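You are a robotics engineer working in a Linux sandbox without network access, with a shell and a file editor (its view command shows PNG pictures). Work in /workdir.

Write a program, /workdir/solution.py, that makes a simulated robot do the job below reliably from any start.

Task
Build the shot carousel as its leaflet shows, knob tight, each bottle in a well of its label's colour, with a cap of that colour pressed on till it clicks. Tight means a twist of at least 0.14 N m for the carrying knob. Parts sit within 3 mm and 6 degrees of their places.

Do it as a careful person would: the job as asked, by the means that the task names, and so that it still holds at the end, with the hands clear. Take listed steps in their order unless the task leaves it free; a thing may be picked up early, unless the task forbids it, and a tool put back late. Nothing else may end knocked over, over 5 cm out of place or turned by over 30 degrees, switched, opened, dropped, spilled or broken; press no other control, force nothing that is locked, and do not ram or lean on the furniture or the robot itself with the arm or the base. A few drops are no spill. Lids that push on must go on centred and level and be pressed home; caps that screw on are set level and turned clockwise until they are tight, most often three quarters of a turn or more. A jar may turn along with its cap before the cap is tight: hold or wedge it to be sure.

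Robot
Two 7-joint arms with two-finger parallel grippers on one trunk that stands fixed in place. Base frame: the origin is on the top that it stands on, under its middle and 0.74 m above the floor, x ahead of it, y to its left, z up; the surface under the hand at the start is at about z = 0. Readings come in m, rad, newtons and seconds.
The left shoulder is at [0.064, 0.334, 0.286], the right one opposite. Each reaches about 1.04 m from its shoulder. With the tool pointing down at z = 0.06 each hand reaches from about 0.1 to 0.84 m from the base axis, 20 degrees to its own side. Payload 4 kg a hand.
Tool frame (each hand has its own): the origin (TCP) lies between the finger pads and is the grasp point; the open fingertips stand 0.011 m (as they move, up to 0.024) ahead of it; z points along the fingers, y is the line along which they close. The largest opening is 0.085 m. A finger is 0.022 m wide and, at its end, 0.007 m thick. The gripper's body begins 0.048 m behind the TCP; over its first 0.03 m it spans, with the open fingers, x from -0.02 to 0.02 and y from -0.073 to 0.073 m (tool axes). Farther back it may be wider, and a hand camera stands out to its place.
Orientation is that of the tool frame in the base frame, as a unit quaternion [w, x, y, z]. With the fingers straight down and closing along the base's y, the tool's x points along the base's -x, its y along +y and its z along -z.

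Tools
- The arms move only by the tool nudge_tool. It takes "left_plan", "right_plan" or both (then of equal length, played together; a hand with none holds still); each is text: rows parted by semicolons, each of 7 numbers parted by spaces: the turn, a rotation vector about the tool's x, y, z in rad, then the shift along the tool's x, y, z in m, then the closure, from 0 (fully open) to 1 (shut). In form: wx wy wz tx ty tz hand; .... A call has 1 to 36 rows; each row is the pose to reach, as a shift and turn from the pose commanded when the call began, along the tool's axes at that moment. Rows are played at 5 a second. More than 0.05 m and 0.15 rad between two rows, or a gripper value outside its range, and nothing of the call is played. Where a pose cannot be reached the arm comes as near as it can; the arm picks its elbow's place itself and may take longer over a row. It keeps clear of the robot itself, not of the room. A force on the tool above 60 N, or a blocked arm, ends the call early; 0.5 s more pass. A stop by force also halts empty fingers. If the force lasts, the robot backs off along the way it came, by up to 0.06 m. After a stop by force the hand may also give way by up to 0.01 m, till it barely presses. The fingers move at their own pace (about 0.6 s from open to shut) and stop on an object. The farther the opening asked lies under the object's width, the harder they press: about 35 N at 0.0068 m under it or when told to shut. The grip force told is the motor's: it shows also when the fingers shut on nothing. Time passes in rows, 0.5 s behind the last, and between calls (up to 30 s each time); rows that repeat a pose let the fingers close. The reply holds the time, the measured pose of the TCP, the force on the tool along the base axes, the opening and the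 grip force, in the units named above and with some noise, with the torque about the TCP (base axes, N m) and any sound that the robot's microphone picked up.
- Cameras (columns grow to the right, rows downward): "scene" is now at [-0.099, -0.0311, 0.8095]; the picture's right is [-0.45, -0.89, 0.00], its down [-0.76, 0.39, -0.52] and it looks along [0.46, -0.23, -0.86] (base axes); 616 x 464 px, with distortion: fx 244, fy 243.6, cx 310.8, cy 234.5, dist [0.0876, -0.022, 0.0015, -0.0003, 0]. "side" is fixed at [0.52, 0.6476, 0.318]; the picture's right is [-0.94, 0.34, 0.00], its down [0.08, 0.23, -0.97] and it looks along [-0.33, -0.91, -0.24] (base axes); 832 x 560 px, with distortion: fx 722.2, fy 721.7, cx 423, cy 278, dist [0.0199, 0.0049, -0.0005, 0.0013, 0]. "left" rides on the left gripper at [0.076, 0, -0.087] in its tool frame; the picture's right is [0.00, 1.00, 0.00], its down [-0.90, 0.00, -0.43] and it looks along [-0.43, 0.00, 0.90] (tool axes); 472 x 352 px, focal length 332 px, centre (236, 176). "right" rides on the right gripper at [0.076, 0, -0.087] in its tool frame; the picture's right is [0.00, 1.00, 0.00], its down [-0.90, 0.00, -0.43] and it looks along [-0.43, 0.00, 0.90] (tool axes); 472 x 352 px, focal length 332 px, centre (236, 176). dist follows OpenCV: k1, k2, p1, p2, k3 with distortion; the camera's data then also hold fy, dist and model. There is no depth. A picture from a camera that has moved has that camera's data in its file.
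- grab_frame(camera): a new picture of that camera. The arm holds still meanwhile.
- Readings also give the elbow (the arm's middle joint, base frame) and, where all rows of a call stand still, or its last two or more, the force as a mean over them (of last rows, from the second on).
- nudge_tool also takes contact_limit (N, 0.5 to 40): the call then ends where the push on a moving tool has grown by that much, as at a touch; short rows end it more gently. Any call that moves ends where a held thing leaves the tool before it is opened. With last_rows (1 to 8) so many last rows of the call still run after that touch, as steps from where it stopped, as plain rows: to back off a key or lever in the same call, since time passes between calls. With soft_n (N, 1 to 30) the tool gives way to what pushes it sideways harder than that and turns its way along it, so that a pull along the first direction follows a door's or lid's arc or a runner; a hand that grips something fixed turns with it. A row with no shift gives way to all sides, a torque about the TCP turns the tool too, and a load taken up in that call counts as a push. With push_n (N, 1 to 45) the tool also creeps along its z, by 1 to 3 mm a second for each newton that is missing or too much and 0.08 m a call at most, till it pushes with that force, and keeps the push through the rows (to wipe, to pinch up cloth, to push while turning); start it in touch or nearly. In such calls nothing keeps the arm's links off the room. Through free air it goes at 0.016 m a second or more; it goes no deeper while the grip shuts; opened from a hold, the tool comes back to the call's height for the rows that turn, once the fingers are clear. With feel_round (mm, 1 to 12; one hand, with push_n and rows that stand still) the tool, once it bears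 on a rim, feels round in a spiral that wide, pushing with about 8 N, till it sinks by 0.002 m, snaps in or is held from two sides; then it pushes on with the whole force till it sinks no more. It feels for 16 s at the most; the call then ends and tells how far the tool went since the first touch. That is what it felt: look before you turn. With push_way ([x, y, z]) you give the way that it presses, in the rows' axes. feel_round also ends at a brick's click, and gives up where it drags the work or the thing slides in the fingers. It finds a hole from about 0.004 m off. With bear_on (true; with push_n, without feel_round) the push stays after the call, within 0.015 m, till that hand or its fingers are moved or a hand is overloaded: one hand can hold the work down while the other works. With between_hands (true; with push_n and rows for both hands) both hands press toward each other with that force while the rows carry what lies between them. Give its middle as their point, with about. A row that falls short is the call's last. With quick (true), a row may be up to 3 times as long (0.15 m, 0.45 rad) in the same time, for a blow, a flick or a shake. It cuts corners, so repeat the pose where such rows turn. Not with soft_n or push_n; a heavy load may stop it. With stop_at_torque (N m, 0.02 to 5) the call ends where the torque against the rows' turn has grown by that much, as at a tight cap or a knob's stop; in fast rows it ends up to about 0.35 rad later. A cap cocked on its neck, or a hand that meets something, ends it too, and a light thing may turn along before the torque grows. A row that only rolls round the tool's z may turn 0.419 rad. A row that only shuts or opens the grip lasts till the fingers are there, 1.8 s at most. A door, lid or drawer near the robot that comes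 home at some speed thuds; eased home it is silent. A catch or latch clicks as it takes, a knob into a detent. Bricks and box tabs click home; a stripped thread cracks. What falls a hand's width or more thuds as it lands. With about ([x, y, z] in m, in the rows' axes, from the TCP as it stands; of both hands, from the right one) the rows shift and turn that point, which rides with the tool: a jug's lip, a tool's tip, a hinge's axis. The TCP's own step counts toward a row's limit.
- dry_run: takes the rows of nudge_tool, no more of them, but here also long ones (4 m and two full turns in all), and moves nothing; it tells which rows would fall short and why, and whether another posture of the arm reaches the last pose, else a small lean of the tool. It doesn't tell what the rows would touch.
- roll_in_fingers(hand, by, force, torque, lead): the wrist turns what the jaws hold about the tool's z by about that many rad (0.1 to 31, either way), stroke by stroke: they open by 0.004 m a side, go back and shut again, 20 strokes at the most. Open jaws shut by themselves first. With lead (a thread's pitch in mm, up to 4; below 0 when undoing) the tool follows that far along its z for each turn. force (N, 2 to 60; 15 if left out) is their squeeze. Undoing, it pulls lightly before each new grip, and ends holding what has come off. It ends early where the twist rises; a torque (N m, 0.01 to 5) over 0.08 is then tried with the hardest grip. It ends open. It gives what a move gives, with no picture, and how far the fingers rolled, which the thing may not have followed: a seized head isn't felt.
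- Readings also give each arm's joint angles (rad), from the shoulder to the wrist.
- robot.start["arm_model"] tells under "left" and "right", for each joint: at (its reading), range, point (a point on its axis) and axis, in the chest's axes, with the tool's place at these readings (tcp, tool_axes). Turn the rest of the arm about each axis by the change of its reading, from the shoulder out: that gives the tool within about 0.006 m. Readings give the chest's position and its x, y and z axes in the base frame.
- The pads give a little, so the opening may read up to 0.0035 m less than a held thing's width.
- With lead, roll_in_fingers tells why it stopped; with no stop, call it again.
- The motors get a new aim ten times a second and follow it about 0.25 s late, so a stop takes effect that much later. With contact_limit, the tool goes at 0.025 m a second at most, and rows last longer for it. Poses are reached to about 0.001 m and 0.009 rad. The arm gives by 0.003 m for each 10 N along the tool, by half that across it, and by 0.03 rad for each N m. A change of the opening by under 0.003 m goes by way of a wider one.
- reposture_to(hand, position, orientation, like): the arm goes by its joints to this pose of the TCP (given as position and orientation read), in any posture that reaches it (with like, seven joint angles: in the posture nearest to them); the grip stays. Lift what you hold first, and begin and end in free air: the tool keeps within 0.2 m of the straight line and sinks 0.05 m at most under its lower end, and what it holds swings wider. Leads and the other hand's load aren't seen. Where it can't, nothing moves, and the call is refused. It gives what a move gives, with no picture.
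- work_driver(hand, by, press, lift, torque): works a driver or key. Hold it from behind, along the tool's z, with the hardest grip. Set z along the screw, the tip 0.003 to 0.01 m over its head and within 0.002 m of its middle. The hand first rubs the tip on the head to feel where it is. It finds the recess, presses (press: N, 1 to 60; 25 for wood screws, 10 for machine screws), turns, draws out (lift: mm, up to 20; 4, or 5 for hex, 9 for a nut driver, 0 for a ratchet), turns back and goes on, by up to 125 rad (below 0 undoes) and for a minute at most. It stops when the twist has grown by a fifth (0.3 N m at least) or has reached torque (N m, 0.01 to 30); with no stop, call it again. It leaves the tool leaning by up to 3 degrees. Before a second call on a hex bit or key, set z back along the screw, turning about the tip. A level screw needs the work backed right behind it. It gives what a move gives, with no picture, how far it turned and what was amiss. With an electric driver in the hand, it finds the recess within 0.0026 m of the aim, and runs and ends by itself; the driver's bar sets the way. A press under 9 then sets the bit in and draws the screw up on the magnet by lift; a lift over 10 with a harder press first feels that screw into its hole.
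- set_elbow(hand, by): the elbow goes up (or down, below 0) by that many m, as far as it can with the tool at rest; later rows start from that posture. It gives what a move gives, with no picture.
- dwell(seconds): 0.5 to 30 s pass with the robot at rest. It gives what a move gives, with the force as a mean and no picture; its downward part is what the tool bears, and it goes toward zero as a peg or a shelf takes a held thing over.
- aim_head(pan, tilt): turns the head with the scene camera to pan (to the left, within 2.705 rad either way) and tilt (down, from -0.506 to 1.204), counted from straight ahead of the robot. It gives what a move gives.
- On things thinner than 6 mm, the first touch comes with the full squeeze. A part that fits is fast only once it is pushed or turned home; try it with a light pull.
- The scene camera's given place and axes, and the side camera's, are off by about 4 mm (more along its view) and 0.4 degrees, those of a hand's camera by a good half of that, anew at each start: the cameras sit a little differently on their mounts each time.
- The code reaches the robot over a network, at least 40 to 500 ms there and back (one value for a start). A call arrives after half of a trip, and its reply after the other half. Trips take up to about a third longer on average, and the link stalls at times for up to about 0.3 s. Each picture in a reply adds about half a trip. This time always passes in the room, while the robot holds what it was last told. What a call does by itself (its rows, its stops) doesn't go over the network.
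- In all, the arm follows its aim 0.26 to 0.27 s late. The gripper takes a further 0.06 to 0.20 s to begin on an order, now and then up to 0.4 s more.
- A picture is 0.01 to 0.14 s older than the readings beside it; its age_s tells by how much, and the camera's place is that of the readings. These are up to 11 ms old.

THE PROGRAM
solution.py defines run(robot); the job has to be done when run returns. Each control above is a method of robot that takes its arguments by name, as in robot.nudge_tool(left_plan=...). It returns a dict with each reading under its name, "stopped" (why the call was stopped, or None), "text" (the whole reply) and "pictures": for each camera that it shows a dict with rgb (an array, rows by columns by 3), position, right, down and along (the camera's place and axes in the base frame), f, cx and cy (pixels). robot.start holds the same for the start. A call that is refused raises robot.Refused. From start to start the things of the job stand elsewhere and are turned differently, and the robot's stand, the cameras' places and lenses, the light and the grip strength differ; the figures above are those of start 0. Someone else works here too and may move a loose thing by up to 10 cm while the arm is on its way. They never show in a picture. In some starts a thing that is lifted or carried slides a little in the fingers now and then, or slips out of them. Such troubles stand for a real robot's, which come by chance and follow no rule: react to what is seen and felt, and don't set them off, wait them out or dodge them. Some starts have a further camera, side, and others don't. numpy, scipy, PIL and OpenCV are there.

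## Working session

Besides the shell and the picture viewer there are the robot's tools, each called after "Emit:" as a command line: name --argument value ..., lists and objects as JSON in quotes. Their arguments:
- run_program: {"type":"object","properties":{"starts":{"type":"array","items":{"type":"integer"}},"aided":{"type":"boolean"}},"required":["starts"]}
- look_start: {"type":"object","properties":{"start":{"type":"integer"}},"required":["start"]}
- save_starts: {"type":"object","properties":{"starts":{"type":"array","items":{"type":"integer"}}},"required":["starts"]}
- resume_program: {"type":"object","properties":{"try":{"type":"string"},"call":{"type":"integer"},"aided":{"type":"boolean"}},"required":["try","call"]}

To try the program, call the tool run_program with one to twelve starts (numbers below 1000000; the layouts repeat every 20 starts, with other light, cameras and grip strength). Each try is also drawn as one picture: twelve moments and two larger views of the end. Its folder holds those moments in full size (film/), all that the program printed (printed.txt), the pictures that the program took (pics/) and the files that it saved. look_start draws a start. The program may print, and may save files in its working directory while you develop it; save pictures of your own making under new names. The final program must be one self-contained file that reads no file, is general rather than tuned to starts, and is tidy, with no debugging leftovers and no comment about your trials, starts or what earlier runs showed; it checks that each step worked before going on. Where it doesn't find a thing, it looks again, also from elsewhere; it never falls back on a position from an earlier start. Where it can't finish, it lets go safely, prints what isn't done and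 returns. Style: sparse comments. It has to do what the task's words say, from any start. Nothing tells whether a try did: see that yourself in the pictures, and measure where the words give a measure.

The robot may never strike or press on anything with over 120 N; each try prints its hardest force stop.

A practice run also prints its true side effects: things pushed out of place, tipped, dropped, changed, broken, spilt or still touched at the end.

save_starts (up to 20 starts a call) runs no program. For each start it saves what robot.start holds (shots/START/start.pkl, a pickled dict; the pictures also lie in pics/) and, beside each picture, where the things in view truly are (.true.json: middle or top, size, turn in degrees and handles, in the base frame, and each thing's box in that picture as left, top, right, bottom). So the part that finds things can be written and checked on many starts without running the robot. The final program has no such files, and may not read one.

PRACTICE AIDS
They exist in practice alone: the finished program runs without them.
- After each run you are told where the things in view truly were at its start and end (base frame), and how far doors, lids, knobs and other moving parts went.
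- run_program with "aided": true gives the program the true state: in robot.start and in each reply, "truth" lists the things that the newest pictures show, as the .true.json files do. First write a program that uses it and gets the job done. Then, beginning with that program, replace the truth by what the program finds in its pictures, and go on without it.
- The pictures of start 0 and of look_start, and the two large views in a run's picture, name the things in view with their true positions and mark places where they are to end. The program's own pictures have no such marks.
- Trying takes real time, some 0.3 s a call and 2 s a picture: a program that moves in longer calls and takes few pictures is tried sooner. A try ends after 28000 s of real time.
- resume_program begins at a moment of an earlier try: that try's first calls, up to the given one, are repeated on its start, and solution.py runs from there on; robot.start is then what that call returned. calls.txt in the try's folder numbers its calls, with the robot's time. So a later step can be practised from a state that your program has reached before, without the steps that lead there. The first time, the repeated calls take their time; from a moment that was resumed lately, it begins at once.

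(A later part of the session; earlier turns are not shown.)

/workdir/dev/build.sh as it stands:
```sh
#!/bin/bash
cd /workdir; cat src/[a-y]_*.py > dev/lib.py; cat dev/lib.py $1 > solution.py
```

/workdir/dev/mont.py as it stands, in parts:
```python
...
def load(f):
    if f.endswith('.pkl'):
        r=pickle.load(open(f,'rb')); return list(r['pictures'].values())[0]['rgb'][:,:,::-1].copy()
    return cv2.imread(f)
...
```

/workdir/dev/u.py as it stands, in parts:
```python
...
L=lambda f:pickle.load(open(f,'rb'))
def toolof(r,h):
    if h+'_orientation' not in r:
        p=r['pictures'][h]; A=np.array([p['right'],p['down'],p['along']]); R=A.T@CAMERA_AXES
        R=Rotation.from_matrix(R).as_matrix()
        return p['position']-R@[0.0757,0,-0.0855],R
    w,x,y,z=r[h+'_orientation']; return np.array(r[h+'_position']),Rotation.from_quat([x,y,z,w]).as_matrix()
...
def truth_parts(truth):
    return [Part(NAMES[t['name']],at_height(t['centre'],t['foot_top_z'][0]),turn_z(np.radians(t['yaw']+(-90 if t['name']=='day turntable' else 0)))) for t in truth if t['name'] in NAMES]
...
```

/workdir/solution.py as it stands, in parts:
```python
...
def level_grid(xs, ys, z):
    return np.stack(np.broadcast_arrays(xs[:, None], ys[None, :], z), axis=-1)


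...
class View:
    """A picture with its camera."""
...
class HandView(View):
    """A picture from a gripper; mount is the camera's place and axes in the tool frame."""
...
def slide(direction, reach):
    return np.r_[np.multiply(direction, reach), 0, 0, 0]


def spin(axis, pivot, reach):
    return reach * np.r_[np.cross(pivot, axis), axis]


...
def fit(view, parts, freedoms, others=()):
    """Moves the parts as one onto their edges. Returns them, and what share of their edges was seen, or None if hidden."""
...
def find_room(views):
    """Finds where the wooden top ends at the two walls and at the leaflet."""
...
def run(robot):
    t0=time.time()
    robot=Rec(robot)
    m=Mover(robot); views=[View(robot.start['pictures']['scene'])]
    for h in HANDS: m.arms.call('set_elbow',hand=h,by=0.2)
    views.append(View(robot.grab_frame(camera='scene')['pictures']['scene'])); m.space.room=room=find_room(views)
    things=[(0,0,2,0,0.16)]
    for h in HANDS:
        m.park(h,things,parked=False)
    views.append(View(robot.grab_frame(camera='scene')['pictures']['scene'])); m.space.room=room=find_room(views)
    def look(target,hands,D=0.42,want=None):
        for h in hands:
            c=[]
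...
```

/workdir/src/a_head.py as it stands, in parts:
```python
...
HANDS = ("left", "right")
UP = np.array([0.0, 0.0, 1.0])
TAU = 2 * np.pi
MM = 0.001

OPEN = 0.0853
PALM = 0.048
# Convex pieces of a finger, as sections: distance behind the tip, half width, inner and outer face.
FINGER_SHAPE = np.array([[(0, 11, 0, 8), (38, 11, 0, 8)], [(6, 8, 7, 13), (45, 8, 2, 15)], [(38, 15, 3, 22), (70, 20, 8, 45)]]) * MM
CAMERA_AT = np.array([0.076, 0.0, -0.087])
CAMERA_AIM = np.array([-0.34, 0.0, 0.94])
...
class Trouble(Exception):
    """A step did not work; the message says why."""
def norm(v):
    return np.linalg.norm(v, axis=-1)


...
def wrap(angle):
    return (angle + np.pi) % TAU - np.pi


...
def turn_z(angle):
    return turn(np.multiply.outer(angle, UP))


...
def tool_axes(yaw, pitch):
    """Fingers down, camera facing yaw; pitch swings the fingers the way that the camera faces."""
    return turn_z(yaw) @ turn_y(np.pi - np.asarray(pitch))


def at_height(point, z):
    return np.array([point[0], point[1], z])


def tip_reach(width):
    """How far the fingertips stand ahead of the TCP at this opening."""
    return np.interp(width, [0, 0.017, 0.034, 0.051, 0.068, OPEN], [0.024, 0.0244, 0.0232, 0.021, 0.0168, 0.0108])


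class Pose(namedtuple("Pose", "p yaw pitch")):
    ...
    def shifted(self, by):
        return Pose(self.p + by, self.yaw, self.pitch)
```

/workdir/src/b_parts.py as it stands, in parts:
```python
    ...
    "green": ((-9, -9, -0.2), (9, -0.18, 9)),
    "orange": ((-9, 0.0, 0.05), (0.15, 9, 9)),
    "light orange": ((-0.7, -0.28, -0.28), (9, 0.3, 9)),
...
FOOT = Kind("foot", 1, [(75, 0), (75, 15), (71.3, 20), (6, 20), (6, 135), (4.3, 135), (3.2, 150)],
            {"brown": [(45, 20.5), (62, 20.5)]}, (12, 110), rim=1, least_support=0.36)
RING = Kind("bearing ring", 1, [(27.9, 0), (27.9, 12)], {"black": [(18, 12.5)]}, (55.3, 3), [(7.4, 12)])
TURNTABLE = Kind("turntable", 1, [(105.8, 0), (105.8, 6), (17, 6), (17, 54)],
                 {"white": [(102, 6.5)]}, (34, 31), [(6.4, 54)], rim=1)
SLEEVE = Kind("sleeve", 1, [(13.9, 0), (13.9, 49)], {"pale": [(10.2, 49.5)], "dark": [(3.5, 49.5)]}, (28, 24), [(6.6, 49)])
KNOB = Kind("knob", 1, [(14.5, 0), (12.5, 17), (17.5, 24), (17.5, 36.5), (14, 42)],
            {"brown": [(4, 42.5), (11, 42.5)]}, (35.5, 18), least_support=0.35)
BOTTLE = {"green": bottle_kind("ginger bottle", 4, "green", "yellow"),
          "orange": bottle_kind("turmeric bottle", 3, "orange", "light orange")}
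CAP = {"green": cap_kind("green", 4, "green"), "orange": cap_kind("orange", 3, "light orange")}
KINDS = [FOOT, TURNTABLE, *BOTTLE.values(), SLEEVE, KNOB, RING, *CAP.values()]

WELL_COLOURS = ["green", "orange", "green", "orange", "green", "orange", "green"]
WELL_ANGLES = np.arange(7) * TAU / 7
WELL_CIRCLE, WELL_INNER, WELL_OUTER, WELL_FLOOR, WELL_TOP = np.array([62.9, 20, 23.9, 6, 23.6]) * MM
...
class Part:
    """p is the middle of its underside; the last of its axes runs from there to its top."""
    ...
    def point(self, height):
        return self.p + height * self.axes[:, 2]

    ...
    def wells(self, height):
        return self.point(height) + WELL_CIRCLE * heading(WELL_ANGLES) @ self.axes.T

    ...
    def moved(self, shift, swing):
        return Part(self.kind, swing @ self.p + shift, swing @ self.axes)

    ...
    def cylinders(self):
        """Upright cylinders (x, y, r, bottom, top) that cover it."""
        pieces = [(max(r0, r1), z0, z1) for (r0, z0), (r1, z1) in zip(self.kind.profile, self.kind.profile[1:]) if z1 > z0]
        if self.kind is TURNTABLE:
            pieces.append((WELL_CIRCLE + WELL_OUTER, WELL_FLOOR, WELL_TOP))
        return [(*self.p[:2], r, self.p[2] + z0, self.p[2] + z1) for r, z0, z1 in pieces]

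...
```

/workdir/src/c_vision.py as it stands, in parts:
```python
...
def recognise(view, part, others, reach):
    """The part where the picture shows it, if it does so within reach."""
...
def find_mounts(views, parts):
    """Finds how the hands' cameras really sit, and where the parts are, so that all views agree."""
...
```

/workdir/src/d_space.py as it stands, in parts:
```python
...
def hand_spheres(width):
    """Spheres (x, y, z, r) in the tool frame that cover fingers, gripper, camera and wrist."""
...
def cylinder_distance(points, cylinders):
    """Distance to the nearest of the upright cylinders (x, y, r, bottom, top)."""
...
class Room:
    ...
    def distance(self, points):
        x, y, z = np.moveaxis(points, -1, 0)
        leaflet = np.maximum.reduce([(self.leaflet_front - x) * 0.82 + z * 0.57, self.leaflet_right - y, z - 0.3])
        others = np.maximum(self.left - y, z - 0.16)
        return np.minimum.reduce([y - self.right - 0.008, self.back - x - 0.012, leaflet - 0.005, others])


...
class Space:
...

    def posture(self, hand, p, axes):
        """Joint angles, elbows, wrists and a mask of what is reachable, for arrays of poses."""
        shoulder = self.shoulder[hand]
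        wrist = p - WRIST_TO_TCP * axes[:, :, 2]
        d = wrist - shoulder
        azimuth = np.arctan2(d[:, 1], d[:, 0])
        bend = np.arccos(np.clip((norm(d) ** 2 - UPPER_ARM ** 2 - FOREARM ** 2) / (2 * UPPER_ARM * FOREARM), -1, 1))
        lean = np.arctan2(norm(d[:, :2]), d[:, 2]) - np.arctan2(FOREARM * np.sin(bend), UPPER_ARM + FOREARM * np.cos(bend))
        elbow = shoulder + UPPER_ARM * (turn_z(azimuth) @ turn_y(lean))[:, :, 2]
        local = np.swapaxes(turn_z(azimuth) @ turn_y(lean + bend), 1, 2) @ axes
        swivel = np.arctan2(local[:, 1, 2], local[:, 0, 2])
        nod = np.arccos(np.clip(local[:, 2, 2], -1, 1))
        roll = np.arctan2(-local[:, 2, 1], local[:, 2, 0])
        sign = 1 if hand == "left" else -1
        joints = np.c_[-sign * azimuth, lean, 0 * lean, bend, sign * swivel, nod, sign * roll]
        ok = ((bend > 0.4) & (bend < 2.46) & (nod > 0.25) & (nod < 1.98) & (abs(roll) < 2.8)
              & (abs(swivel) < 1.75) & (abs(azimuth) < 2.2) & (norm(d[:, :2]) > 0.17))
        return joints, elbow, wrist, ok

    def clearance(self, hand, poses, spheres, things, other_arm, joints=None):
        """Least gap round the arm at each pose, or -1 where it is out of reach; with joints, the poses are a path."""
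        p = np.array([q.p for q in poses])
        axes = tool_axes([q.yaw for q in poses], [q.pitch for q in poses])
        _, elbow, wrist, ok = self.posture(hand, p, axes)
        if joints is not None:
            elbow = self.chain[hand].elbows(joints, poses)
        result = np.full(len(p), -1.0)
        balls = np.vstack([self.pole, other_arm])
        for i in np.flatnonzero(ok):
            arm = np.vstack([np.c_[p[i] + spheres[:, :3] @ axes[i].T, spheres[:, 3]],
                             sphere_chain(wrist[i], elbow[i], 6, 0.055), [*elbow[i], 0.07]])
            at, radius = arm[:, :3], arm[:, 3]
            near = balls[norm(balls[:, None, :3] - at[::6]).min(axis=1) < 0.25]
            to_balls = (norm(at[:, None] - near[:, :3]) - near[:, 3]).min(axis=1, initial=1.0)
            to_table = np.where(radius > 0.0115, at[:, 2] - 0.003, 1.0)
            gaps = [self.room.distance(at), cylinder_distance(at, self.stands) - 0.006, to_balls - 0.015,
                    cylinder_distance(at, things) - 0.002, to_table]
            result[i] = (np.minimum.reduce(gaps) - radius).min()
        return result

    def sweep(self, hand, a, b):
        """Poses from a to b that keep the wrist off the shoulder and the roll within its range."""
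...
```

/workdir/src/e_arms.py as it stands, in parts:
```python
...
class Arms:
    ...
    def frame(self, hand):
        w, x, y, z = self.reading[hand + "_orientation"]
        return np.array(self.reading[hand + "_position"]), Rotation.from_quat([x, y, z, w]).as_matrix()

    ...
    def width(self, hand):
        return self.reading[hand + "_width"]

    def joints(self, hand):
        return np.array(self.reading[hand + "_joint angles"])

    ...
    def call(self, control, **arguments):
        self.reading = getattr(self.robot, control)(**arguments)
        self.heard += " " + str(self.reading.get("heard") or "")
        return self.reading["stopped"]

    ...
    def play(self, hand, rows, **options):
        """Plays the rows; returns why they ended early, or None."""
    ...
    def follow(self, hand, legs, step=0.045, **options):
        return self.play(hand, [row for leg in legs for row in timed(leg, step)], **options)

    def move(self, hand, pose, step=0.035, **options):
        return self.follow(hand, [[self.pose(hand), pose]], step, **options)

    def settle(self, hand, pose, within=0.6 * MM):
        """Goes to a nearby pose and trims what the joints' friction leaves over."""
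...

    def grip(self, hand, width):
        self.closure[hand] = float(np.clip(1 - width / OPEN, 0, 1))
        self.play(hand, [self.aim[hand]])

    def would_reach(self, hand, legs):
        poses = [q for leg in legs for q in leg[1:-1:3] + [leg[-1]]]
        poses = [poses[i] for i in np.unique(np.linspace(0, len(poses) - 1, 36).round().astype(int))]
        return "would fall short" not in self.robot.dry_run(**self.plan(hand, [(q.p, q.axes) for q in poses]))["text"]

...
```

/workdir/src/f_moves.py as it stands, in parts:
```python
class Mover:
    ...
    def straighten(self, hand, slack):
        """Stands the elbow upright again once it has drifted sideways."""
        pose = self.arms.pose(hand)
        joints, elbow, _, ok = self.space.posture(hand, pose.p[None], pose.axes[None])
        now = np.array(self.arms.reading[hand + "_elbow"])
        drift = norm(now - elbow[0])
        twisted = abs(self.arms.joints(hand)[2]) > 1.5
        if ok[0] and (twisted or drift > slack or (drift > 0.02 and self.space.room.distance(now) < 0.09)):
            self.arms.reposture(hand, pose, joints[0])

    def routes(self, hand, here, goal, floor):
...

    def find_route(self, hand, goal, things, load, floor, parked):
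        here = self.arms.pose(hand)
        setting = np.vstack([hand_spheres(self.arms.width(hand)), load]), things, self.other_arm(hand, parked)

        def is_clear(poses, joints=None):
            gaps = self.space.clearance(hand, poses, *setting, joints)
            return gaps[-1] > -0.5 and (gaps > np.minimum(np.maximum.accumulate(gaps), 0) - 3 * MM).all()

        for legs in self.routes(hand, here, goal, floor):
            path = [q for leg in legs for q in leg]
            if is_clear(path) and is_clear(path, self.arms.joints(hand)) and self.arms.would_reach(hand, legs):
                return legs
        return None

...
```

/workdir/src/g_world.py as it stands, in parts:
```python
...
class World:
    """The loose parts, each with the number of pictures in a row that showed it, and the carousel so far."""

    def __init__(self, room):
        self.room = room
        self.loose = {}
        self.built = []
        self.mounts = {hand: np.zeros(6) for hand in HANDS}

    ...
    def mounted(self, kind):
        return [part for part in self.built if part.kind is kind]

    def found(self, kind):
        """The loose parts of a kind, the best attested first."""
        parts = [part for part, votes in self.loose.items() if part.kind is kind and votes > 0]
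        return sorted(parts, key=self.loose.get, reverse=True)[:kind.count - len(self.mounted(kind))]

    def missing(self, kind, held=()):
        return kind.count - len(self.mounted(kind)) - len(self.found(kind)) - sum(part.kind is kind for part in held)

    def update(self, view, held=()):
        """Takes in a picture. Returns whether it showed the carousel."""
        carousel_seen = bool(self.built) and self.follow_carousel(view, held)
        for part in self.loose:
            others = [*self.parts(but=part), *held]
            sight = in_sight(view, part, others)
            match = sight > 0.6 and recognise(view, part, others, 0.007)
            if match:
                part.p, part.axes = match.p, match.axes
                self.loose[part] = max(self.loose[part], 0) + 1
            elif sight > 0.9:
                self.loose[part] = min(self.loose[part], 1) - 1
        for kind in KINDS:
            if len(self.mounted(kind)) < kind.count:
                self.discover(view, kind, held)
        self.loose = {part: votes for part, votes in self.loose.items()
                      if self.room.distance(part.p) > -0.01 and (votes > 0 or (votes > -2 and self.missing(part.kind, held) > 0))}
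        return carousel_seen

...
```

View /tmp/m.png

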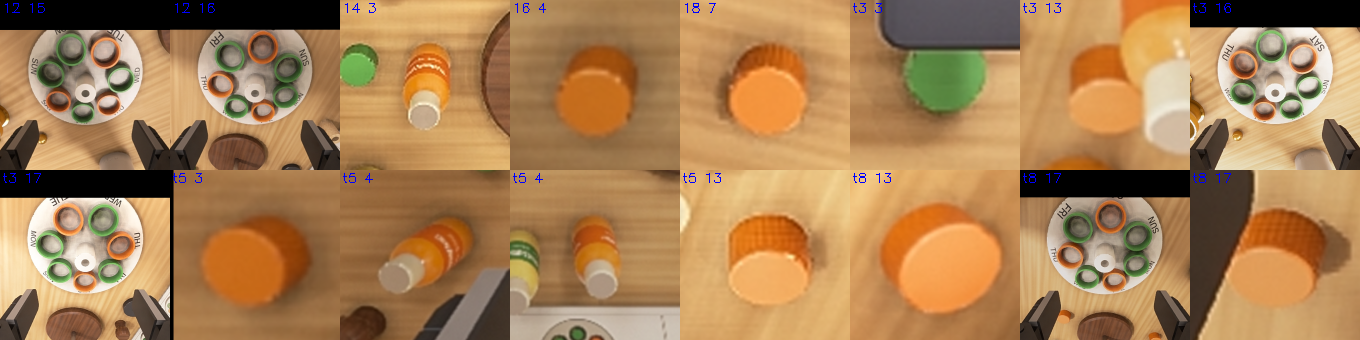

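```bash
cd /workdir && sed -i 's/"orange": ((-9, 0.0, 0.05)/"orange": ((-9, -0.16, 0.05)/; s/(34, 31), \[(6.4, 54)\], rim=1)/(34, 31), [(6.4, 54)], rim=1, least_support=0.3)/' src/b_parts.py && python3 - <<'E'
s=open('src/d_space.py').read()
s=s.replace('''    def posture(self''','''    def has_view(self, eye, point):
        return cylinder_distance(np.linspace(point, eye, 25)[1:], self.stands).min() > 0.012

    def posture(self''')
open('src/d_space.py','w').write(s)
s=open('src/g_world.py').read()
s=s.replace("def __init__(self, room):\n        self.room = room","def __init__(self, space):\n        self.space = space").replace("self.room.","self.space.room.").replace("elif sight > 0.9:","elif sight > 0.9 and self.space.has_view(view.eye, part.p):")
open('src/g_world.py','w').write(s)
s=open('src/a_head.py').read()
s=s.replace("MM = 0.001\n","MM = 0.001\nYAWS = np.arange(24) * TAU / 24\n")
open('src/a_head.py','w').write(s)
s=open('src/f_moves.py').read()
a=s.index("    def find_route"); 
s=s[:a]+'''    def find_route(self, hand, goal, things, load, floor):
        here = self.arms.pose(hand)
        setting = np.vstack([hand_spheres(self.arms.width(hand)), load]), things, self.other_arm(hand, parked=False)

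        def is_clear(poses, joints=None):
            gaps = self.space.clearance(hand, poses, *setting, joints)
            at_ends = np.minimum(np.maximum.accumulate(gaps), np.maximum.accumulate(gaps[::-1])[::-1])
            return gaps[-1] > -0.02 and (gaps > np.minimum(at_ends, 0) - 3 * MM).all()

        for legs in self.routes(hand, here, goal, floor):
            path = [q for leg in legs for q in leg]
            if is_clear(path) and is_clear(path, self.arms.joints(hand)) and self.arms.would_reach(hand, legs):
                return legs
        return None

    def travel(self, hand, goal, things, load=np.zeros((0, 4)), floor=0.14):
        """Goes by the lowest route that is well clear of the things; level legs keep the TCP above floor."""
        legs = self.find_route(hand, goal, np.add(things, [0, 0, 0.012, 0, 0.008]), load, floor)
        if legs is None:
            return False
        stopped = self.arms.follow(hand, legs)
        if stopped or norm(self.arms.frame(hand)[0] - goal.p) > 0.008:
            raise Trouble(f"the {hand} hand was stopped on its way: {stopped}")
        return True

    def park(self, hand, things):
        if norm(self.arms.pose(hand).p - self.parking[hand].p) > 0.01:
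            if not self.travel(hand, self.parking[hand], things, floor=0.22):
                raise Trouble(f"the {hand} hand finds no way to its parking place")
            self.straighten(hand, 0.03)


'''
open('src/f_moves.py','w').write(s)
E
cat > src/h_look.py <<'E'
class Looker(Mover):
    """Keeps the world up to date with the hands' cameras."""

    ANYTHING = [(0, 0, 2, 0, 0.18)]

    def __init__(self, robot):
        super().__init__(robot)
        self.world = World(self.space)
        self.hand = "right"

    def hands(self):
        return sorted(HANDS, key=lambda hand: hand != self.hand)

    def change_to(self, hand):
        if hand != self.hand:
            self.park(self.hand, self.world.cylinders())
            self.hand = hand

    def picture(self):
        hand = self.hand
        self.arms.call("dwell", seconds=0.5)
        picture = self.robot.grab_frame(camera=hand)["pictures"][hand]
        return HandView(picture, hand, self.arms.frame(hand), self.arms.width(hand), self.world.mounts[hand])

    def view_of(self, target, distance, hands=None, facing=None):
        """Brings an empty hand's camera over the target, if possible facing that way."""
        things = self.ANYTHING if distance > 0.35 else np.vstack([self.world.cylinders(), (0, 0, 2, 0, 0.09)])
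        poses = []
        for pitch, yaw in product((0.1, -0.2, 0.4), YAWS):
            axes = tool_axes(yaw, pitch)
            eye = target - distance * axes @ CAMERA_AIM
            if self.space.has_view(eye, target):
                poses.append(Pose(eye - axes @ CAMERA_AT, yaw, pitch))
        for hand in (hands or self.hands()) if poses else ():
            here = self.arms.pose(hand)
            gaps = self.space.clearance(hand, poses, hand_spheres(OPEN), things, self.other_arm(hand))
            costs = [len(self.space.sweep(hand, here, q)) + 30 * q.pitch if facing is None
                     else abs(wrap(q.yaw - facing)) + 3 * abs(q.pitch) for q in poses]
            for i in [i for i in np.argsort(costs) if gaps[i] > 0.01][:3]:
                self.change_to(hand)
                if self.travel(hand, poses[i], things):
                    if distance > 0.35:
                        self.straighten(hand, 0.08)
                    return self.picture()
        return None

    def survey(self, facing=None):
        """Yields pictures from all over the table."""
        for hand in HANDS:
            if self.arms.width(hand) < 0.08:
                self.arms.grip(hand, OPEN)
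        for row, y in enumerate(self.space.room.right + np.array([0.72, 0.44, 0.17])):
            for x in (0.14, 0.33, 0.52)[::1 if row % 2 else -1]:
                if view := self.view_of(np.array([x, y, 0.02]), 0.42, HANDS if y > 0.05 else HANDS[::-1], facing):
                    self.world.update(view)
                    yield view

    def measure_room(self):
        views = [View(self.robot.start["pictures"]["scene"])]
        for hand in HANDS:
            self.arms.call("set_elbow", hand=hand, by=0.2)
        pan, tilt = self.robot.start["head pan, tilt"]
        for aside in (0, -0.4, 0.4):
            if aside:
                self.arms.call("aim_head", pan=pan + aside, tilt=tilt)
            views.append(View(self.robot.grab_frame(camera="scene")["pictures"]["scene"]))
            self.space.room = find_room(views)
            if self.space.room:
                break
        else:
            raise Trouble("the table's edges were not found")
        for hand in HANDS:
            self.park(hand, self.ANYTHING)
        views.append(View(self.robot.grab_frame(camera="scene")["pictures"]["scene"]))
        self.space.room = find_room(views) or self.space.room

    def take_stock(self):
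        """Finds the parts, then the cameras' true places from close looks at them from several sides."""
        world = self.world
        views = list(self.survey())
        for view in chain(self.survey(np.pi), self.survey(0.0)):
            views.append(view)
            if not any(map(world.missing, KINDS)):
                break
        if world.missing(FOOT) or world.missing(TURNTABLE):
            raise Trouble("the foot or the turntable was not found")
        self.space.room.left = world.found(TURNTABLE)[0].p[1] + TURNTABLE.radius + 0.03
        parts = [part for kind in KINDS for part in world.found(kind)]
        for hand in self.hands():
            handy = self.space.shoulder[hand] * [1, 0.3, 0] + [0.3, 0, 0]
            spot = at_height(min(parts, key=lambda part: norm(part.p - handy)).p, 0.05)
            away = np.arctan2(*(spot - self.space.shoulder[hand])[1::-1])
            views += filter(None, [self.view_of(spot, 0.25, [hand], away + roll) for roll in (1.1, np.pi, TAU - 1.1)])
        world.mounts, shifts = find_mounts(views, parts)
        for part, shift in zip(parts, shifts):
            part.p = part.p + shift
        world.mount(parts[0])

    def search(self, kind):
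        """Looks for a loose part of this kind: where one was last seen, then everywhere."""
        world = self.world
        for part in [part for part in world.loose if part.kind is kind]:
            if not world.found(kind) and (view := self.view_of(part.p, 0.4)):
                world.update(view)
        views = chain(self.survey(), self.survey(np.pi), self.survey(0.0))
        while not world.found(kind):
            if not next(views, None):
                raise Trouble(f"no loose {kind.name} was found")
        return world.found(kind)


E
python3 - <<'E'
s=open('/workdir/src/h_look.py').read()
s=s.replace('''        for view in chain(self.survey(np.pi), self.survey(0.0)):
            views.append(view)
            if not any(map(world.missing, KINDS)):
                break
''','''        more = chain(self.survey(np.pi), self.survey(0.0))
        while any(map(world.missing, KINDS)) and (view := next(more, None)):
            views.append(view)
''')
open('/workdir/src/h_look.py','w').write(s)
s=open('/workdir/src/a_head.py').read()
s=s.replace("field\n","field\nfrom itertools import chain, product\n",1)
open('/workdir/src/a_head.py','w').write(s)
s=open('/workdir/src/g_world.py').read()
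s=s.replace('''    def found(self, kind):''','''    def mount(self, part):
        self.loose.pop(part, None)
        self.built.append(part)

    def places(self, kind):
        """The free places on the carousel for a part of this kind."""
        if kind in STACK:
            return [Part(kind, at_height(self.built[0].p, STACK[kind]))]
        colour = next(colour for colour in BOTTLE if kind in (BOTTLE[colour], CAP[colour]))
        if kind is CAP[colour]:
            points = [bottle.point(CAP_SEAT) for bottle in self.mounted(BOTTLE[colour])]
        else:
            points = self.mounted(TURNTABLE)[0].wells(WELL_FLOOR)[np.array(WELL_COLOURS) == colour]
        return [Part(kind, p) for p in points if all(norm(p - part.p) > 0.02 for part in self.mounted(kind))]

    def found(self, kind):''')
open('/workdir/src/g_world.py','w').write(s)
s=open('/workdir/src/b_parts.py').read()
s=s.replace('''WELL_COLOURS = [''','''STACK = {RING: 0.02, TURNTABLE: 0.032, SLEEVE: 0.086, KNOB: 0.1365}
KNOB_THREAD, KNOB_LEAD = 0.0078, 1.25
CAP_SEAT = 0.069
WELL_COLOURS = [''')
open('/workdir/src/b_parts.py','w').write(s)
E
cat > src/i_plan.py <<'E'
# ---------------------------------------------------------------- choosing grips

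Grip = namedtuple("Grip", "cost hand part pose")
PITCHES = (0.0, -0.2, 0.2, -0.4, 0.4, -0.6, 0.6, -0.8, 0.8)
STAND_OFF = 0.09


def grip_pose(part, yaw, pitch):
    """Holds an upright part with the pads' lowest corner at its grip height."""
    tip = tip_reach(part.kind.grip_width)
    on_axis = tool_axes(yaw, pitch) @ [0.007 * np.clip(pitch / 0.5, -1, 1), 0, tip - 0.004]
    height = part.p[2] + part.kind.grip_height + tip * np.cos(pitch) + PAD_HALF * abs(np.sin(pitch))
    return Pose(at_height(part.p - on_axis, height), yaw, pitch)


def backed_off(pose, by=STAND_OFF):
    return pose.shifted(-by * pose.axes[:, 2])


def hover_height(place):
    """How high a part's underside is held while its place is looked at."""
    if place.p[2] < 0.01:
        return 0.11
    return 0.135 if place.kind in BOTTLE.values() else 0.185


class Planner(Looker):
    """Chooses hand, grip and, where a part has to change either, a spot to set it down."""

    def best_grip(self, hand, part, pitch, slack):
        spheres, other_arm = hand_spheres(part.kind.grip_width + slack), self.other_arm(hand)
        on_spindle = part.kind in STACK and part.p[2] > 0.01
        things = [] if on_spindle else self.world.cylinders(but=part)
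        lift = hover_height(part) - part.p[2]
        poses = [grip_pose(part, yaw, pitch) for yaw in YAWS]
        if on_spindle:
            poses = [Pose(at_height(q.p, max(q.p[2], OVER_SPINDLE)), q.yaw, q.pitch) for q in poses]
        gaps = np.full(len(poses), 0.015)
        for back, up in [(0, 0), (0.02, 0), (0.05, 0), (STAND_OFF, 0), (0, lift / 3), (0, lift * 2 / 3), (0, lift)]:
            way = [backed_off(q, back).shifted(up * UP) for q in poses]
            gaps = np.minimum(gaps, self.space.clearance(hand, way, spheres, things, other_arm))
            poses, gaps = [q for q, gap in zip(poses, gaps) if gap > 0], gaps[gaps > 0]
            if not poses:
                return None
        here = self.arms.pose(hand)
        costs = np.array([len(self.space.sweep(hand, here, q)) for q in poses]) - 4000 * gaps
        costs += 30 * np.array([sum(norm(q.p - bad.p) < 0.02 and abs(wrap(q.yaw - bad.yaw)) < 0.6 for bad in self.failed) for q in poses])
        return Grip(costs.min(), hand, part, poses[np.argmin(costs)])

    def best_of(self, hand, parts, pitch, slack):
        return min(filter(None, (self.best_grip(hand, part, pitch, slack) for part in parts)), key=lambda g: g.cost, default=None)

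    def free_spots(self, kind, but=None):
        """Places on the table with room for a hand round them, the roomiest first."""
        room = self.space.room
        points = level_grid(np.arange(0.1, room.back, 0.02), np.arange(room.right, room.left, 0.02), 0.0).reshape(-1, 3)
        carousel = (*self.world.built[0].p[:2], TURNTABLE.radius + 0.02 * (kind is not TURNTABLE), 0, 1)
        things = np.vstack([self.world.cylinders(but), self.space.stands, carousel]) * [1, 1, 1, 0, 1]
        gaps = np.minimum(cylinder_distance(points, things), room.distance(points)) - kind.radius
        spots = []
        for i in np.argsort(-gaps):
            if gaps[i] > 0.008 and all(norm(points[i] - spot.p) > 0.04 for spot in spots):
                spots.append(Part(kind, points[i]))
        return spots

    def ways_in(self, kind):
        """Each hand and pitch with which a part of this kind can be put on the carousel."""
        for pitch, hand in product(PITCHES[:1 if kind in STACK else 5], self.hands()):
            if self.best_of(hand, self.world.places(kind), pitch, RELEASE_SLACK):
                yield hand, pitch

    def plan_direct(self, parts):
        for hand, pitch in self.ways_in(parts[0].kind):
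            if grip := self.best_of(hand, parts, pitch, PICK_SLACK):
                return grip
        return None

    def plan_aside(self, parts, next_ways):
        """A grip, and a spot from which the part can be taken again in one of the next ways."""
        for pitch, hand in product(PITCHES, self.hands()):
            if grip := self.best_of(hand, parts, pitch, PICK_SLACK):
                for spot in self.free_spots(grip.part.kind, grip.part):
                    if all(self.best_grip(h, spot, p, PICK_SLACK) for h, p in [(hand, pitch), *next_ways]):
                        return grip, spot
        raise Trouble(f"no hand can get at the {parts[0].kind.name}")


E
cat > src/j_job.py <<'E'
# ---------------------------------------------------------------- the job

class Builder(Planner):
    def __init__(self, robot):
        super().__init__(robot)
        self.held = None
        self.failed = []
        self.knob_tight = False

    def held_part(self):
        return self.held.moved(*self.arms.frame(self.hand))

    def hold(self, part):
        p, axes = self.arms.frame(self.hand)
        self.held = part.moved(-p @ axes, axes.T)
        self.held.p[1] = 0

    def check_hold(self):
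        kind = self.held.kind
        if self.arms.width(self.hand) < kind.grip_width - SQUEEZE + 1.5 * MM:
            self.world.loose[Part(kind, at_height(self.held_part().p, 0.0))] = 0
            self.held = None
            raise Trouble(f"the {kind.name} is not in the fingers")

    def look_at_held(self):
        """Takes a picture and follows any slide of the part between the pads."""
        view = self.picture()
        self.check_hold()
        part, (p, axes) = self.held_part(), view.tool
        freedoms = [slide(axes[:, 0], 0.005), slide(axes[:, 2], 0.01), spin(axes[:, 1], p + 0.015 * axes[:, 2], 0.2)]
        _, unmoved = fit(view, [part], [slide(axis, 0.5 * MM) for axis in axes.T])
        (slid,), support = fit(view, [part], freedoms)
        if support > unmoved + 0.04:
            self.hold(slid)
        return view

    def carry(self, goal):
        floor = 0.11 + self.arms.frame(self.hand)[0][2] - self.held_part().p[2]
        if not self.travel(self.hand, goal, self.world.cylinders(), self.held.spheres(), floor):
            raise Trouble(f"there is no way to carry the {self.held.kind.name}")

    def pose_for(self, point, yaw):
        """The tool pose in which the held part stands upright on the point."""
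        pitch = np.arctan2(-self.held.axes[0, 2], -self.held.axes[2, 2])
        return Pose(point - tool_axes(yaw, pitch) @ self.held.p, yaw, pitch)

    def pick(self, grip):
        _, hand, part, pose = grip
        kind, world, arms = part.kind, self.world, self.arms
        self.change_to(hand)
        arms.set_opening(hand, kind.grip_width + PICK_SLACK)
        self.failed.append(pose)
        if not self.travel(hand, backed_off(pose), world.cylinders()):
            raise Trouble(f"there is no way to the {kind.name}")
        votes = world.loose[part]
        world.update(self.picture())
        if world.loose.get(part, 0) <= votes:
            world.loose[part] = 0
            raise Trouble(f"the {kind.name} is not where it was")
        planned, pose = pose, grip_pose(part, pose.yaw, pose.pitch)
        gaps = self.space.clearance(hand, [backed_off(pose, by) for by in (0, 0.02, 0.05)], hand_spheres(arms.width(hand)),
                                    world.cylinders(but=part), self.other_arm(hand))
        if gaps.min() < -1.5 * MM:
            raise Trouble(f"something stands too near the {kind.name}")
        stopped = arms.move(hand, pose, step=0.005, contact_limit=5)
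        if stopped:
            raise Trouble(f"the fingers met something at the {kind.name}")
        arms.settle(hand, pose, within=MM)
        arms.grip(hand, kind.grip_width - SQUEEZE)
        if abs(arms.width(hand) - kind.grip_width) > 3.5 * MM:
            arms.grip(hand, arms.width(hand) + PICK_SLACK)
            world.loose[part] = 0
            raise Trouble(f"the fingers did not close on the {kind.name}")
        self.failed.pop()
        del world.loose[part]
        self.hold(part)
        arms.move(hand, pose.shifted(hover_height(part) * UP), step=0.025)
        self.check_hold()

    def lower(self, pose, force=4):
        return self.arms.move(self.hand, pose, step=0.004, contact_limit=force)

    def release(self):
        self.arms.grip(self.hand, self.held.kind.grip_width + RELEASE_SLACK)
        self.held = None

    def withdraw(self):
        self.arms.move(self.hand, backed_off(self.arms.pose(self.hand)), step=0.025)

    def set_down(self, spots):
        pitch = self.pose_for(UP, 0).pitch
        for spot in spots:
            grip = self.best_grip(self.hand, spot, pitch, PICK_SLACK)
            if grip and cylinder_distance(spot.p, self.world.cylinders() * [1, 1, 1, 0, 1]) > spot.kind.radius + 0.005:
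                self.carry(self.pose_for(at_height(spot.p, hover_height(spot)), grip.pose.yaw))
                self.world.update(self.look_at_held(), [self.held_part()])
                if cylinder_distance(spot.p, self.world.cylinders() * [1, 1, 1, 0, 1]) > spot.kind.radius + 0.005:
                    break
        else:
            raise Trouble(f"there is no room to set the {self.held.kind.name} down")
        self.arms.move(self.hand, self.pose_for(spot.p + 0.015 * UP, grip.pose.yaw), step=0.02)
        self.lower(self.pose_for(spot.p - 0.002 * UP, grip.pose.yaw), force=3)
        self.check_hold()
        self.world.loose[spot] = 1
        self.release()
        self.withdraw()

    def move_aside(self, parts, next_ways=()):
        grip, spot = self.plan_aside(parts, next_ways)
        self.pick(grip)
        self.set_down([spot, *self.free_spots(spot.kind)])

    def fetch(self, kind):
        if kind is TURNTABLE:
            foot = self.world.built[0]
            while near := [part for other in KINDS[2:] for part in self.world.found(other)
                           if norm(part.p - foot.p) < kind.radius + other.radius + 0.008]:
                self.move_aside(near[:1])
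        parts = self.search(kind)
        grip = self.plan_direct(parts)
        if not grip:
            self.move_aside(parts, list(self.ways_in(kind))[:1])
            grip = self.plan_direct(self.search(kind))
        if not grip:
            raise Trouble(f"no hand can bring the {kind.name} to its place")
        self.pick(grip)

    def hover(self):
        """Brings the held part over a free place and looks at both. Returns the place and the tool's yaw."""
        kind, world = self.held.kind, self.world
        for _ in range(3):
            grip = self.best_of(self.hand, world.places(kind), self.pose_for(UP, 0).pitch, RELEASE_SLACK)
            if not grip:
                raise Trouble(f"the {kind.name} cannot reach its place as it is held")
            self.carry(self.pose_for(at_height(grip.part.p, hover_height(grip.part)), grip.pose.yaw))
            view = self.look_at_held()
            if kind is not TURNTABLE and not world.update(view, [self.held_part()]):
                raise Trouble("the carousel is not where it was")
            if kind in CAP.values():
                bottle = min(world.built, key=lambda part: norm(part.point(CAP_SEAT) - grip.part.p))
                bottle.p = (recognise(view, bottle, [*world.parts(but=bottle), self.held_part()], 0.003) or bottle).p
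            place = min(world.places(kind), key=lambda place: norm(place.p - grip.part.p))
            if norm(place.p - grip.part.p) < 0.008:
                return place, grip.pose.yaw
        raise Trouble("the carousel does not stand still")

    def insert(self, place, yaw):
        """Lowers the held part to its place, feeling for the opening where it catches."""
        kind, hand, arms = place.kind, self.hand, self.arms
        entry = (FOOT.height if kind in STACK else place.p[2] + WELL_TOP - WELL_FLOOR) + 0.005
        seat = place.p + KNOB_THREAD * UP * (kind is KNOB)
        above = self.pose_for(at_height(seat, entry), yaw)
        arms.follow(hand, [[arms.pose(hand), self.pose_for(at_height(seat, hover_height(place) - 0.008), yaw), above]], step=0.02)
        arms.settle(hand, above)
        for _ in range(4):
            lowest = max(self.pose_for(seat, yaw).p[2], OVER_SPINDLE)
            here = arms.pose(hand)
            self.lower(here.shifted((lowest - 0.0015 - here.p[2]) * UP))
            self.check_hold()
            if arms.frame(hand)[0][2] < lowest + 0.002:
                return
            self.look_at_held()
            if self.held_part().p[2] < seat[2] + 0.002:
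                return
            arms.press(hand, 8, feel_round=4)
        raise Trouble(f"the {kind.name} does not go down to its place")

    def press_cap(self):
        self.arms.press(self.hand, 15)
        if not any(sound in self.arms.heard for sound in ("snap", "click")):
            raise Trouble("the cap did not click")

    def tighten_knob(self):
        hand, arms = self.hand, self.arms
        self.held = None
        for _ in range(5):
            arms.call("roll_in_fingers", hand=hand, by=15, force=30, torque=0.16, lead=KNOB_LEAD)
            if "torque" in str(arms.reading["stopped"]):
                break
        arms.aim[hand] = arms.frame(hand)
        arms.grip(hand, KNOB.grip_width - SQUEEZE)
        arms.press(hand, 12)
        p, axes = arms.aim[hand]
        stopped = arms.play(hand, [(p, axes @ turn_z(0.015 * row)) for row in range(1, 37)], push_n=12, stop_at_torque=0.19)
        self.knob_tight = "torque" in str(stopped)
        arms.grip(hand, KNOB.grip_width + PICK_SLACK)

    def confirm(self, place):
        """Looks whether the part sits in its place, from a second side if need be."""
        world, view = self.world, self.picture()
        for turned in (2.0, -2.0, None):
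            if view and (part := recognise(view, place, world.parts(), 0.004)):
                world.mount(part)
                world.update(view)
                return
            view = turned and self.view_of(place.middle, 0.3, facing=self.arms.pose(self.hand).yaw + turned)
        raise Trouble(f"the {place.kind.name} is not seen in its place")

    def add(self, kind):
        self.fetch(kind)
        place, yaw = self.hover()
        self.arms.heard = ""
        self.insert(place, yaw)
        if kind in CAP.values():
            self.press_cap()
        if kind is KNOB:
            self.tighten_knob()
        else:
            self.release()
        self.withdraw()
        self.confirm(place)

    def recover(self):
        """Gets clear of the work and frees the hand."""
        hand, arms = self.hand, self.arms
        if self.held:
            self.check_hold()
            arms.move(hand, arms.pose(hand).shifted(max(0.185 - self.held_part().p[2], 0.001) * UP), step=0.02)
            self.set_down(self.free_spots(self.held.kind))
        elif arms.pose(hand).p[2] < 0.11:
            self.withdraw()

    def build(self):
        self.measure_room()
        self.take_stock()
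        troubles = 0
        for kind in [*STACK, *BOTTLE.values(), *CAP.values()]:
            while len(self.world.mounted(kind)) < kind.count:
                try:
                    self.recover()
                    self.add(kind)
                    troubles = 0
                except Trouble as trouble:
                    troubles += 1
                    if troubles == 5:
                        raise
                    print(f"Trying again: {trouble}.")

    def not_done(self):
        left = [f"{kind.count - len(self.world.mounted(kind))} x {kind.name} not in place"
                for kind in KINDS[1:] if len(self.world.mounted(kind)) < kind.count]
        return left + ["knob not tight"] * (not self.knob_tight)


def run(robot):
    builder = Builder(robot)
    try:
        builder.build()
    except (Trouble, robot.Refused) as trouble:
        print(f"Stopping: {trouble}.")
    builder.park(builder.hand, builder.world.cylinders())
    left = builder.not_done()
    print(f"Not done: {'; '.join(left)}." if left else "The carousel is built.")
E
python3 - <<'E'
s=open('/workdir/src/a_head.py').read()
s=s.replace("PALM = 0.048\n","PAD_HALF = 0.011\nPICK_SLACK, RELEASE_SLACK, SQUEEZE = 0.016, 0.01, 0.008\nOVER_SPINDLE = 0.1055  # lowest TCP with the palm clear of the spindle's tip\n")
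open('/workdir/src/a_head.py','w').write(s)
s=open('/workdir/src/e_arms.py').read()
s=s.replace('''    def grip(self, hand, width):
        self.closure[hand] = float(np.clip(1 - width / OPEN, 0, 1))
        self.play(hand, [self.aim[hand]])
''','''    def set_opening(self, hand, width):
        """Takes effect with the next move."""
        self.closure[hand] = float(np.clip(1 - width / OPEN, 0, 1))

    def grip(self, hand, width):
        self.set_opening(hand, width)
        self.play(hand, [self.aim[hand]])

    def press(self, hand, force, **options):
        down = -self.aim[hand][1][2]
        return self.play(hand, [self.aim[hand]] * 6, push_n=force, push_way=down.tolist(), **options)
''')
open('/workdir/src/e_arms.py','w').write(s)
E
cat > dev/rec_job.py <<'E'


import pickle as _pk,time as _tm,sys as _sys
class _Rec:
    def __init__(s,robot):
        s._r=robot; s.start=robot.start; s.Refused=robot.Refused; s.last=robot.start; s.n=0; s.f=open('log.txt','w')
    def __getattr__(s,name):
        f=getattr(s._r,name)
        def g(**k):
            fr=_sys._getframe(1); st=[]; b=None
            while fr:
                n=fr.f_code.co_name
                if isinstance(fr.f_locals.get('self'),Builder): b=fr.f_locals['self']
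                if n=='build': break
                if n not in ('call','play','follow','add'): st.append(n)
                fr=fr.f_back
            s.n+=1
            try: r=f(**k)
            except Exception as e:
                s.f.write(f'{s.n} {name} REFUSED {e} {k}\n'); s.f.flush(); raise
            h=k.get('hand') or ('left' if 'left_plan' in k else 'right' if 'right_plan' in k else b.hand)
            o=f"{s.n} {'/'.join(st[::-1][-4:])}"
            if 'left_position' in r:
                s.last=r
                if name!='dwell': s.f.write(f"{o} t{r['t']:.0f} {h[0]} {(np.array(r[h+'_position'])*1000).round(1).tolist()} F{r[h+'_force']} Tz{r[h+'_wrist_torque'][2]} w{r[h+'_width']*1000:.1f} {r.get('heard') or ''} {(r['stopped'] or '').split('; the commanded')[0]}\n")
            if name=='dry_run' and 'short' in r['text']: s.f.write(f"{o} {r['text']}\n")
            if name=='grab_frame':
                T=lambda p:(p.kind.name,p.p,p.axes)
                _pk.dump({**s.last,**r,'state':dict(loose=[(T(p),n) for p,n in b.world.loose.items()],built=[T(p) for p in b.world.built],held=b.held and T(b.held),mounts=b.world.mounts,room=b.space.room and vars(b.space.room),where=o)},open(f'g{s.n:04d}.pkl','wb'))
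                s.f.write(f"{o} PIC held={b.held and (b.held.kind.name,(b.held.p*1000).round(1).tolist(),round(float(b.held.axes[0,2]),3))}\n")
            s.f.flush()
            return r
        return g
_run=run
_print=print
def run(robot):
    global print
    t0=_tm.time(); rec=_Rec(robot)
    def print(*a):
        _print(f'[{rec.n}]',*a); rec.f.write('### '+' '.join(map(str,a))+'\n')
    _run(rec); _print('real',round(_tm.time()-t0),'cpu',round(_tm.process_time()))
E
dev/build.sh dev/rec_job.py
cat > dev/t_plan.py <<'E'
from u import *
from multiprocessing import Pool
FULL={int(d.split('start')[1]):f for d,f in L('/workdir/dev/rec.pkl')[1].items()}; K={k.name:k for k in KINDS}
class R: pass
def one(s):
    r=R(); r.start=L(f'/workdir/shots/{s}/start.pkl'); b=Builder(r); t0=time.time()
    for h in HANDS: b.arms.aim[h]=(b.parking[h].p,b.parking[h].axes)
    b.space.room=find_room([View(r.start['pictures']['scene'])])
    T=json.load(open(glob.glob(f'/workdir/shots/{s}/**/*scene.true.json',recursive=True)[0])); T=truth_parts(T['things'] if isinstance(T,dict) else T)
    if s in FULL: T=[Part(K[k],p) for k,p in FULL[s]]
    w=b.world; w.loose={p:1 for p in T}; b.space.room.left=w.found(TURNTABLE)[0].p[1]+0.136; w.mount(w.found(FOOT)[0]); out=f'{s}:'
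    def aside(parts,nw=()):
        g,spot=b.plan_aside(parts,nw); del w.loose[g.part]; w.loose[spot]=1; b.hand=g.hand; return f' [aside {g.hand[0]}{g.pose.pitch} {g.part.p[:2].round(2)}->{spot.p[:2].round(2)}]'
    for kind in [*STACK,*BOTTLE.values(),*CAP.values()]:
        out+=' '+kind.name[:2].upper()
        while w.found(kind):
          try:
            if kind is TURNTABLE:
                for p in [p for p in w.loose if p.kind is not kind and norm(p.p-w.built[0].p)<kind.radius+p.kind.radius+0.008]: out+=aside([p])
            g=b.plan_direct(w.found(kind))
            if not g: out+=aside(w.found(kind),list(b.ways_in(kind))[:1]); g=b.plan_direct(w.found(kind))
            b.hand=g.hand; del w.loose[g.part]; w.mount(b.best_of(g.hand,w.places(kind),g.pose.pitch,RELEASE_SLACK).part); out+=f' {g.hand[0]}{g.pose.pitch or ""}'
          except Exception as e: out+=f' FAIL {e} {w.found(kind)[0].p}'; del w.loose[w.found(kind)[0]]
    return out+f' {time.time()-t0:.0f}s'
if __name__=='__main__':
    for o in Pool(2).imap(one,map(int,sys.argv[1:]) if sys.argv[1:] else range(20)): print(o)
E
dev/py dev/t_plan.py
```

```text
0: BE l TU l SL l KN l GI r r r-0.2 [aside r0.6 [ 0.15 -0.31]->[0.34 0.06]] l TU r r-0.2 [aside r0.6 [ 0.09 -0.45]->[0.34 0.06]] l GR l r l-0.2 [aside r0.6 [ 0.19 -0.38]->[0.34 0.06]] l OR r r-0.2 r0.4 5s
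1: BE r TU [aside r0.0 [ 0.33 -0.01]->[ 0.56 -0.32]] r SL r KN l GI l l r r TU r r r GR r r l l OR l l l-0.2 4s
2: BE l TU l SL l KN GI l r r r TU r r l0.2 GR l r r OR r r 4s
3: BE r TU [aside r0.0 [ 0.36 -0.06]->[ 0.58 -0.29]] [aside r0.0 [0.47 0.11]->[0.1  0.15]] r SL r KN r GI r r l l-0.2 TU l r r GR r l l FAIL no hand can get at the green cap [0.0866 0.0071 0.    ] OR l r l0.2 5s
4: BE l TU l SL l KN GI l l r r TU r r r-0.2 GR r r l OR l r 4s
5: BE r TU r SL r KN r GI r r r r TU r r r GR r r r-0.2 l-0.2 OR l l r 3s
6: BE r TU [aside r0.0 [ 0.28 -0.07]->[ 0.52 -0.38]] r SL r KN GI r r l l-0.2 TU l r r GR r r r0.2 OR l l0.4 5s
7: BE r TU r SL r KN GI r r r-0.2 r0.4 TU r r r GR l l-0.2 r-0.2 OR l l0.2 5s
8: BE l TU [aside r0.0 [0.22 0.09]->[ 0.62 -0.36]] r SL r KN r GI r r r r-0.2 TU r r r-0.2 GR r l l r-0.2 OR r r r 4s
9: BE l TU [aside l0.0 [ 0.31 -0.01]->[0.14 0.02]] l SL l KN GI l l r r TU r r l GR l l-0.2 l0.2 OR l l 4s
10: BE r TU [aside r0.0 [ 0.36 -0.09]->[ 0.6  -0.34]] r SL r KN GI r r r r TU r r l GR l l r OR r r 4s
11: BE r TU r SL r KN GI r r r r-0.2 TU r r l-0.2 GR l l r OR l [aside l0.6 [ 0.15 -0.33]->[ 0.18 -0.16]] l 6s
12: BE r TU [aside r0.0 [ 0.3  -0.06]->[ 0.56 -0.33]] [aside r0.0 [ 0.37 -0.06]->[ 0.44 -0.37]] r SL l KN r GI r r l l0.2 TU l r r-0.2 GR r r r r-0.2 OR r l l-0.2 4s
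13: BE r TU [aside r0.0 [0.21 0.04]->[ 0.6  -0.38]] r SL r KN GI r r r r TU r r r GR l l-0.2 r-0.2 OR r l-0.2 4s
14: BE l TU [aside l0.0 [ 0.29 -0.02]->[0.4 0.4]] r SL r KN r GI r r l-0.2 [aside l0.6 [ 0.15 -0.31]->[ 0.5  -0.16]] l TU l l r GR r r r l0.2 OR l l-0.2 l-0.4 5s
15: BE r TU [aside r0.0 [ 0.38 -0.46]->[ 0.4  -0.77]] r SL r KN r GI r r r r0.4 TU r r r0.4 GR r r r-0.2 r0.2 OR r r r0.2 3s
16: BE r TU [aside r0.0 [0.42 0.1 ]->[ 0.54 -0.26]] r SL r KN [aside l-0.2 [ 0.08 -0.07]->[ 0.6  -0.18]] r GI r r r l0.4 TU l r r GR r l r0.2 l0.4 OR l l l 5s
17: BE r TU r SL r KN GI r r r r TU r l l-0.2 GR l r [aside r0.8 [ 0.1  -0.42]->[ 0.56 -0.44]] r OR r [aside l-0.6 [ 0.17 -0.35]->[ 0.36 -0.4 ]] r 8s
18: BE r TU r SL r KN r GI r r l r0.4 TU r l r0.4 GR l l-0.2 l-0.2 r-0.2 OR r r r 4s
19: BE r TU [aside r0.0 [0.17 0.16]->[ 0.54 -0.31]] [aside r0.0 [ 0.25 -0.  ]->[ 0.4  -0.33]] FAIL no hand can get at the turntable [0.231 0.357 0.   ] SL r KN GI FAIL list index out of range [ 0.293 -0.083  0.   ] FAIL list index out of range [ 0.264 -0.323  0.   ] FAIL list index out of range [ 0.19  -0.048  0.   ] FAIL list index out of range [ 0.54  -0.312  0.   ] TU FAIL list index out of range [0.44  0.043 0.   ] FAIL list index out of range [ 0.147 -0.307  0.   ] FAIL list index out of range [ 0.314 -0.159  0.   ] GR [aside r0.0 [ 0.38 -0.21]->[ 0.32 -0.13]] FAIL 'NoneType' object has no attribute 'hand' [ 0.135 -0.135  0.   ] [aside r0.0 [ 0.48 -0.18]->[ 0.54 -0.27]] FAIL 'NoneType' object has no attribute 'hand' [ 0.32  -0.132  0.   ] [aside r0.0 [ 0.54 -0.27]->[ 0.54 -0.27]] FAIL 'NoneType' object has no attribute 'hand' [ 0.54  -0.272  0.   ] OR [aside r0.0 [ 0.4  -0.33]->[ 0.44 -0.29]] FAIL 'NoneType' object has no attribute 'hand' [ 0.191 -0.211  0.   ] [aside r0.0 [ 0.44 -0.29]->[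 0.48 -0.29]] FAIL 'NoneType' object has no attribute 'hand' [ 0.48  -0.292  0.   ] 2s
```

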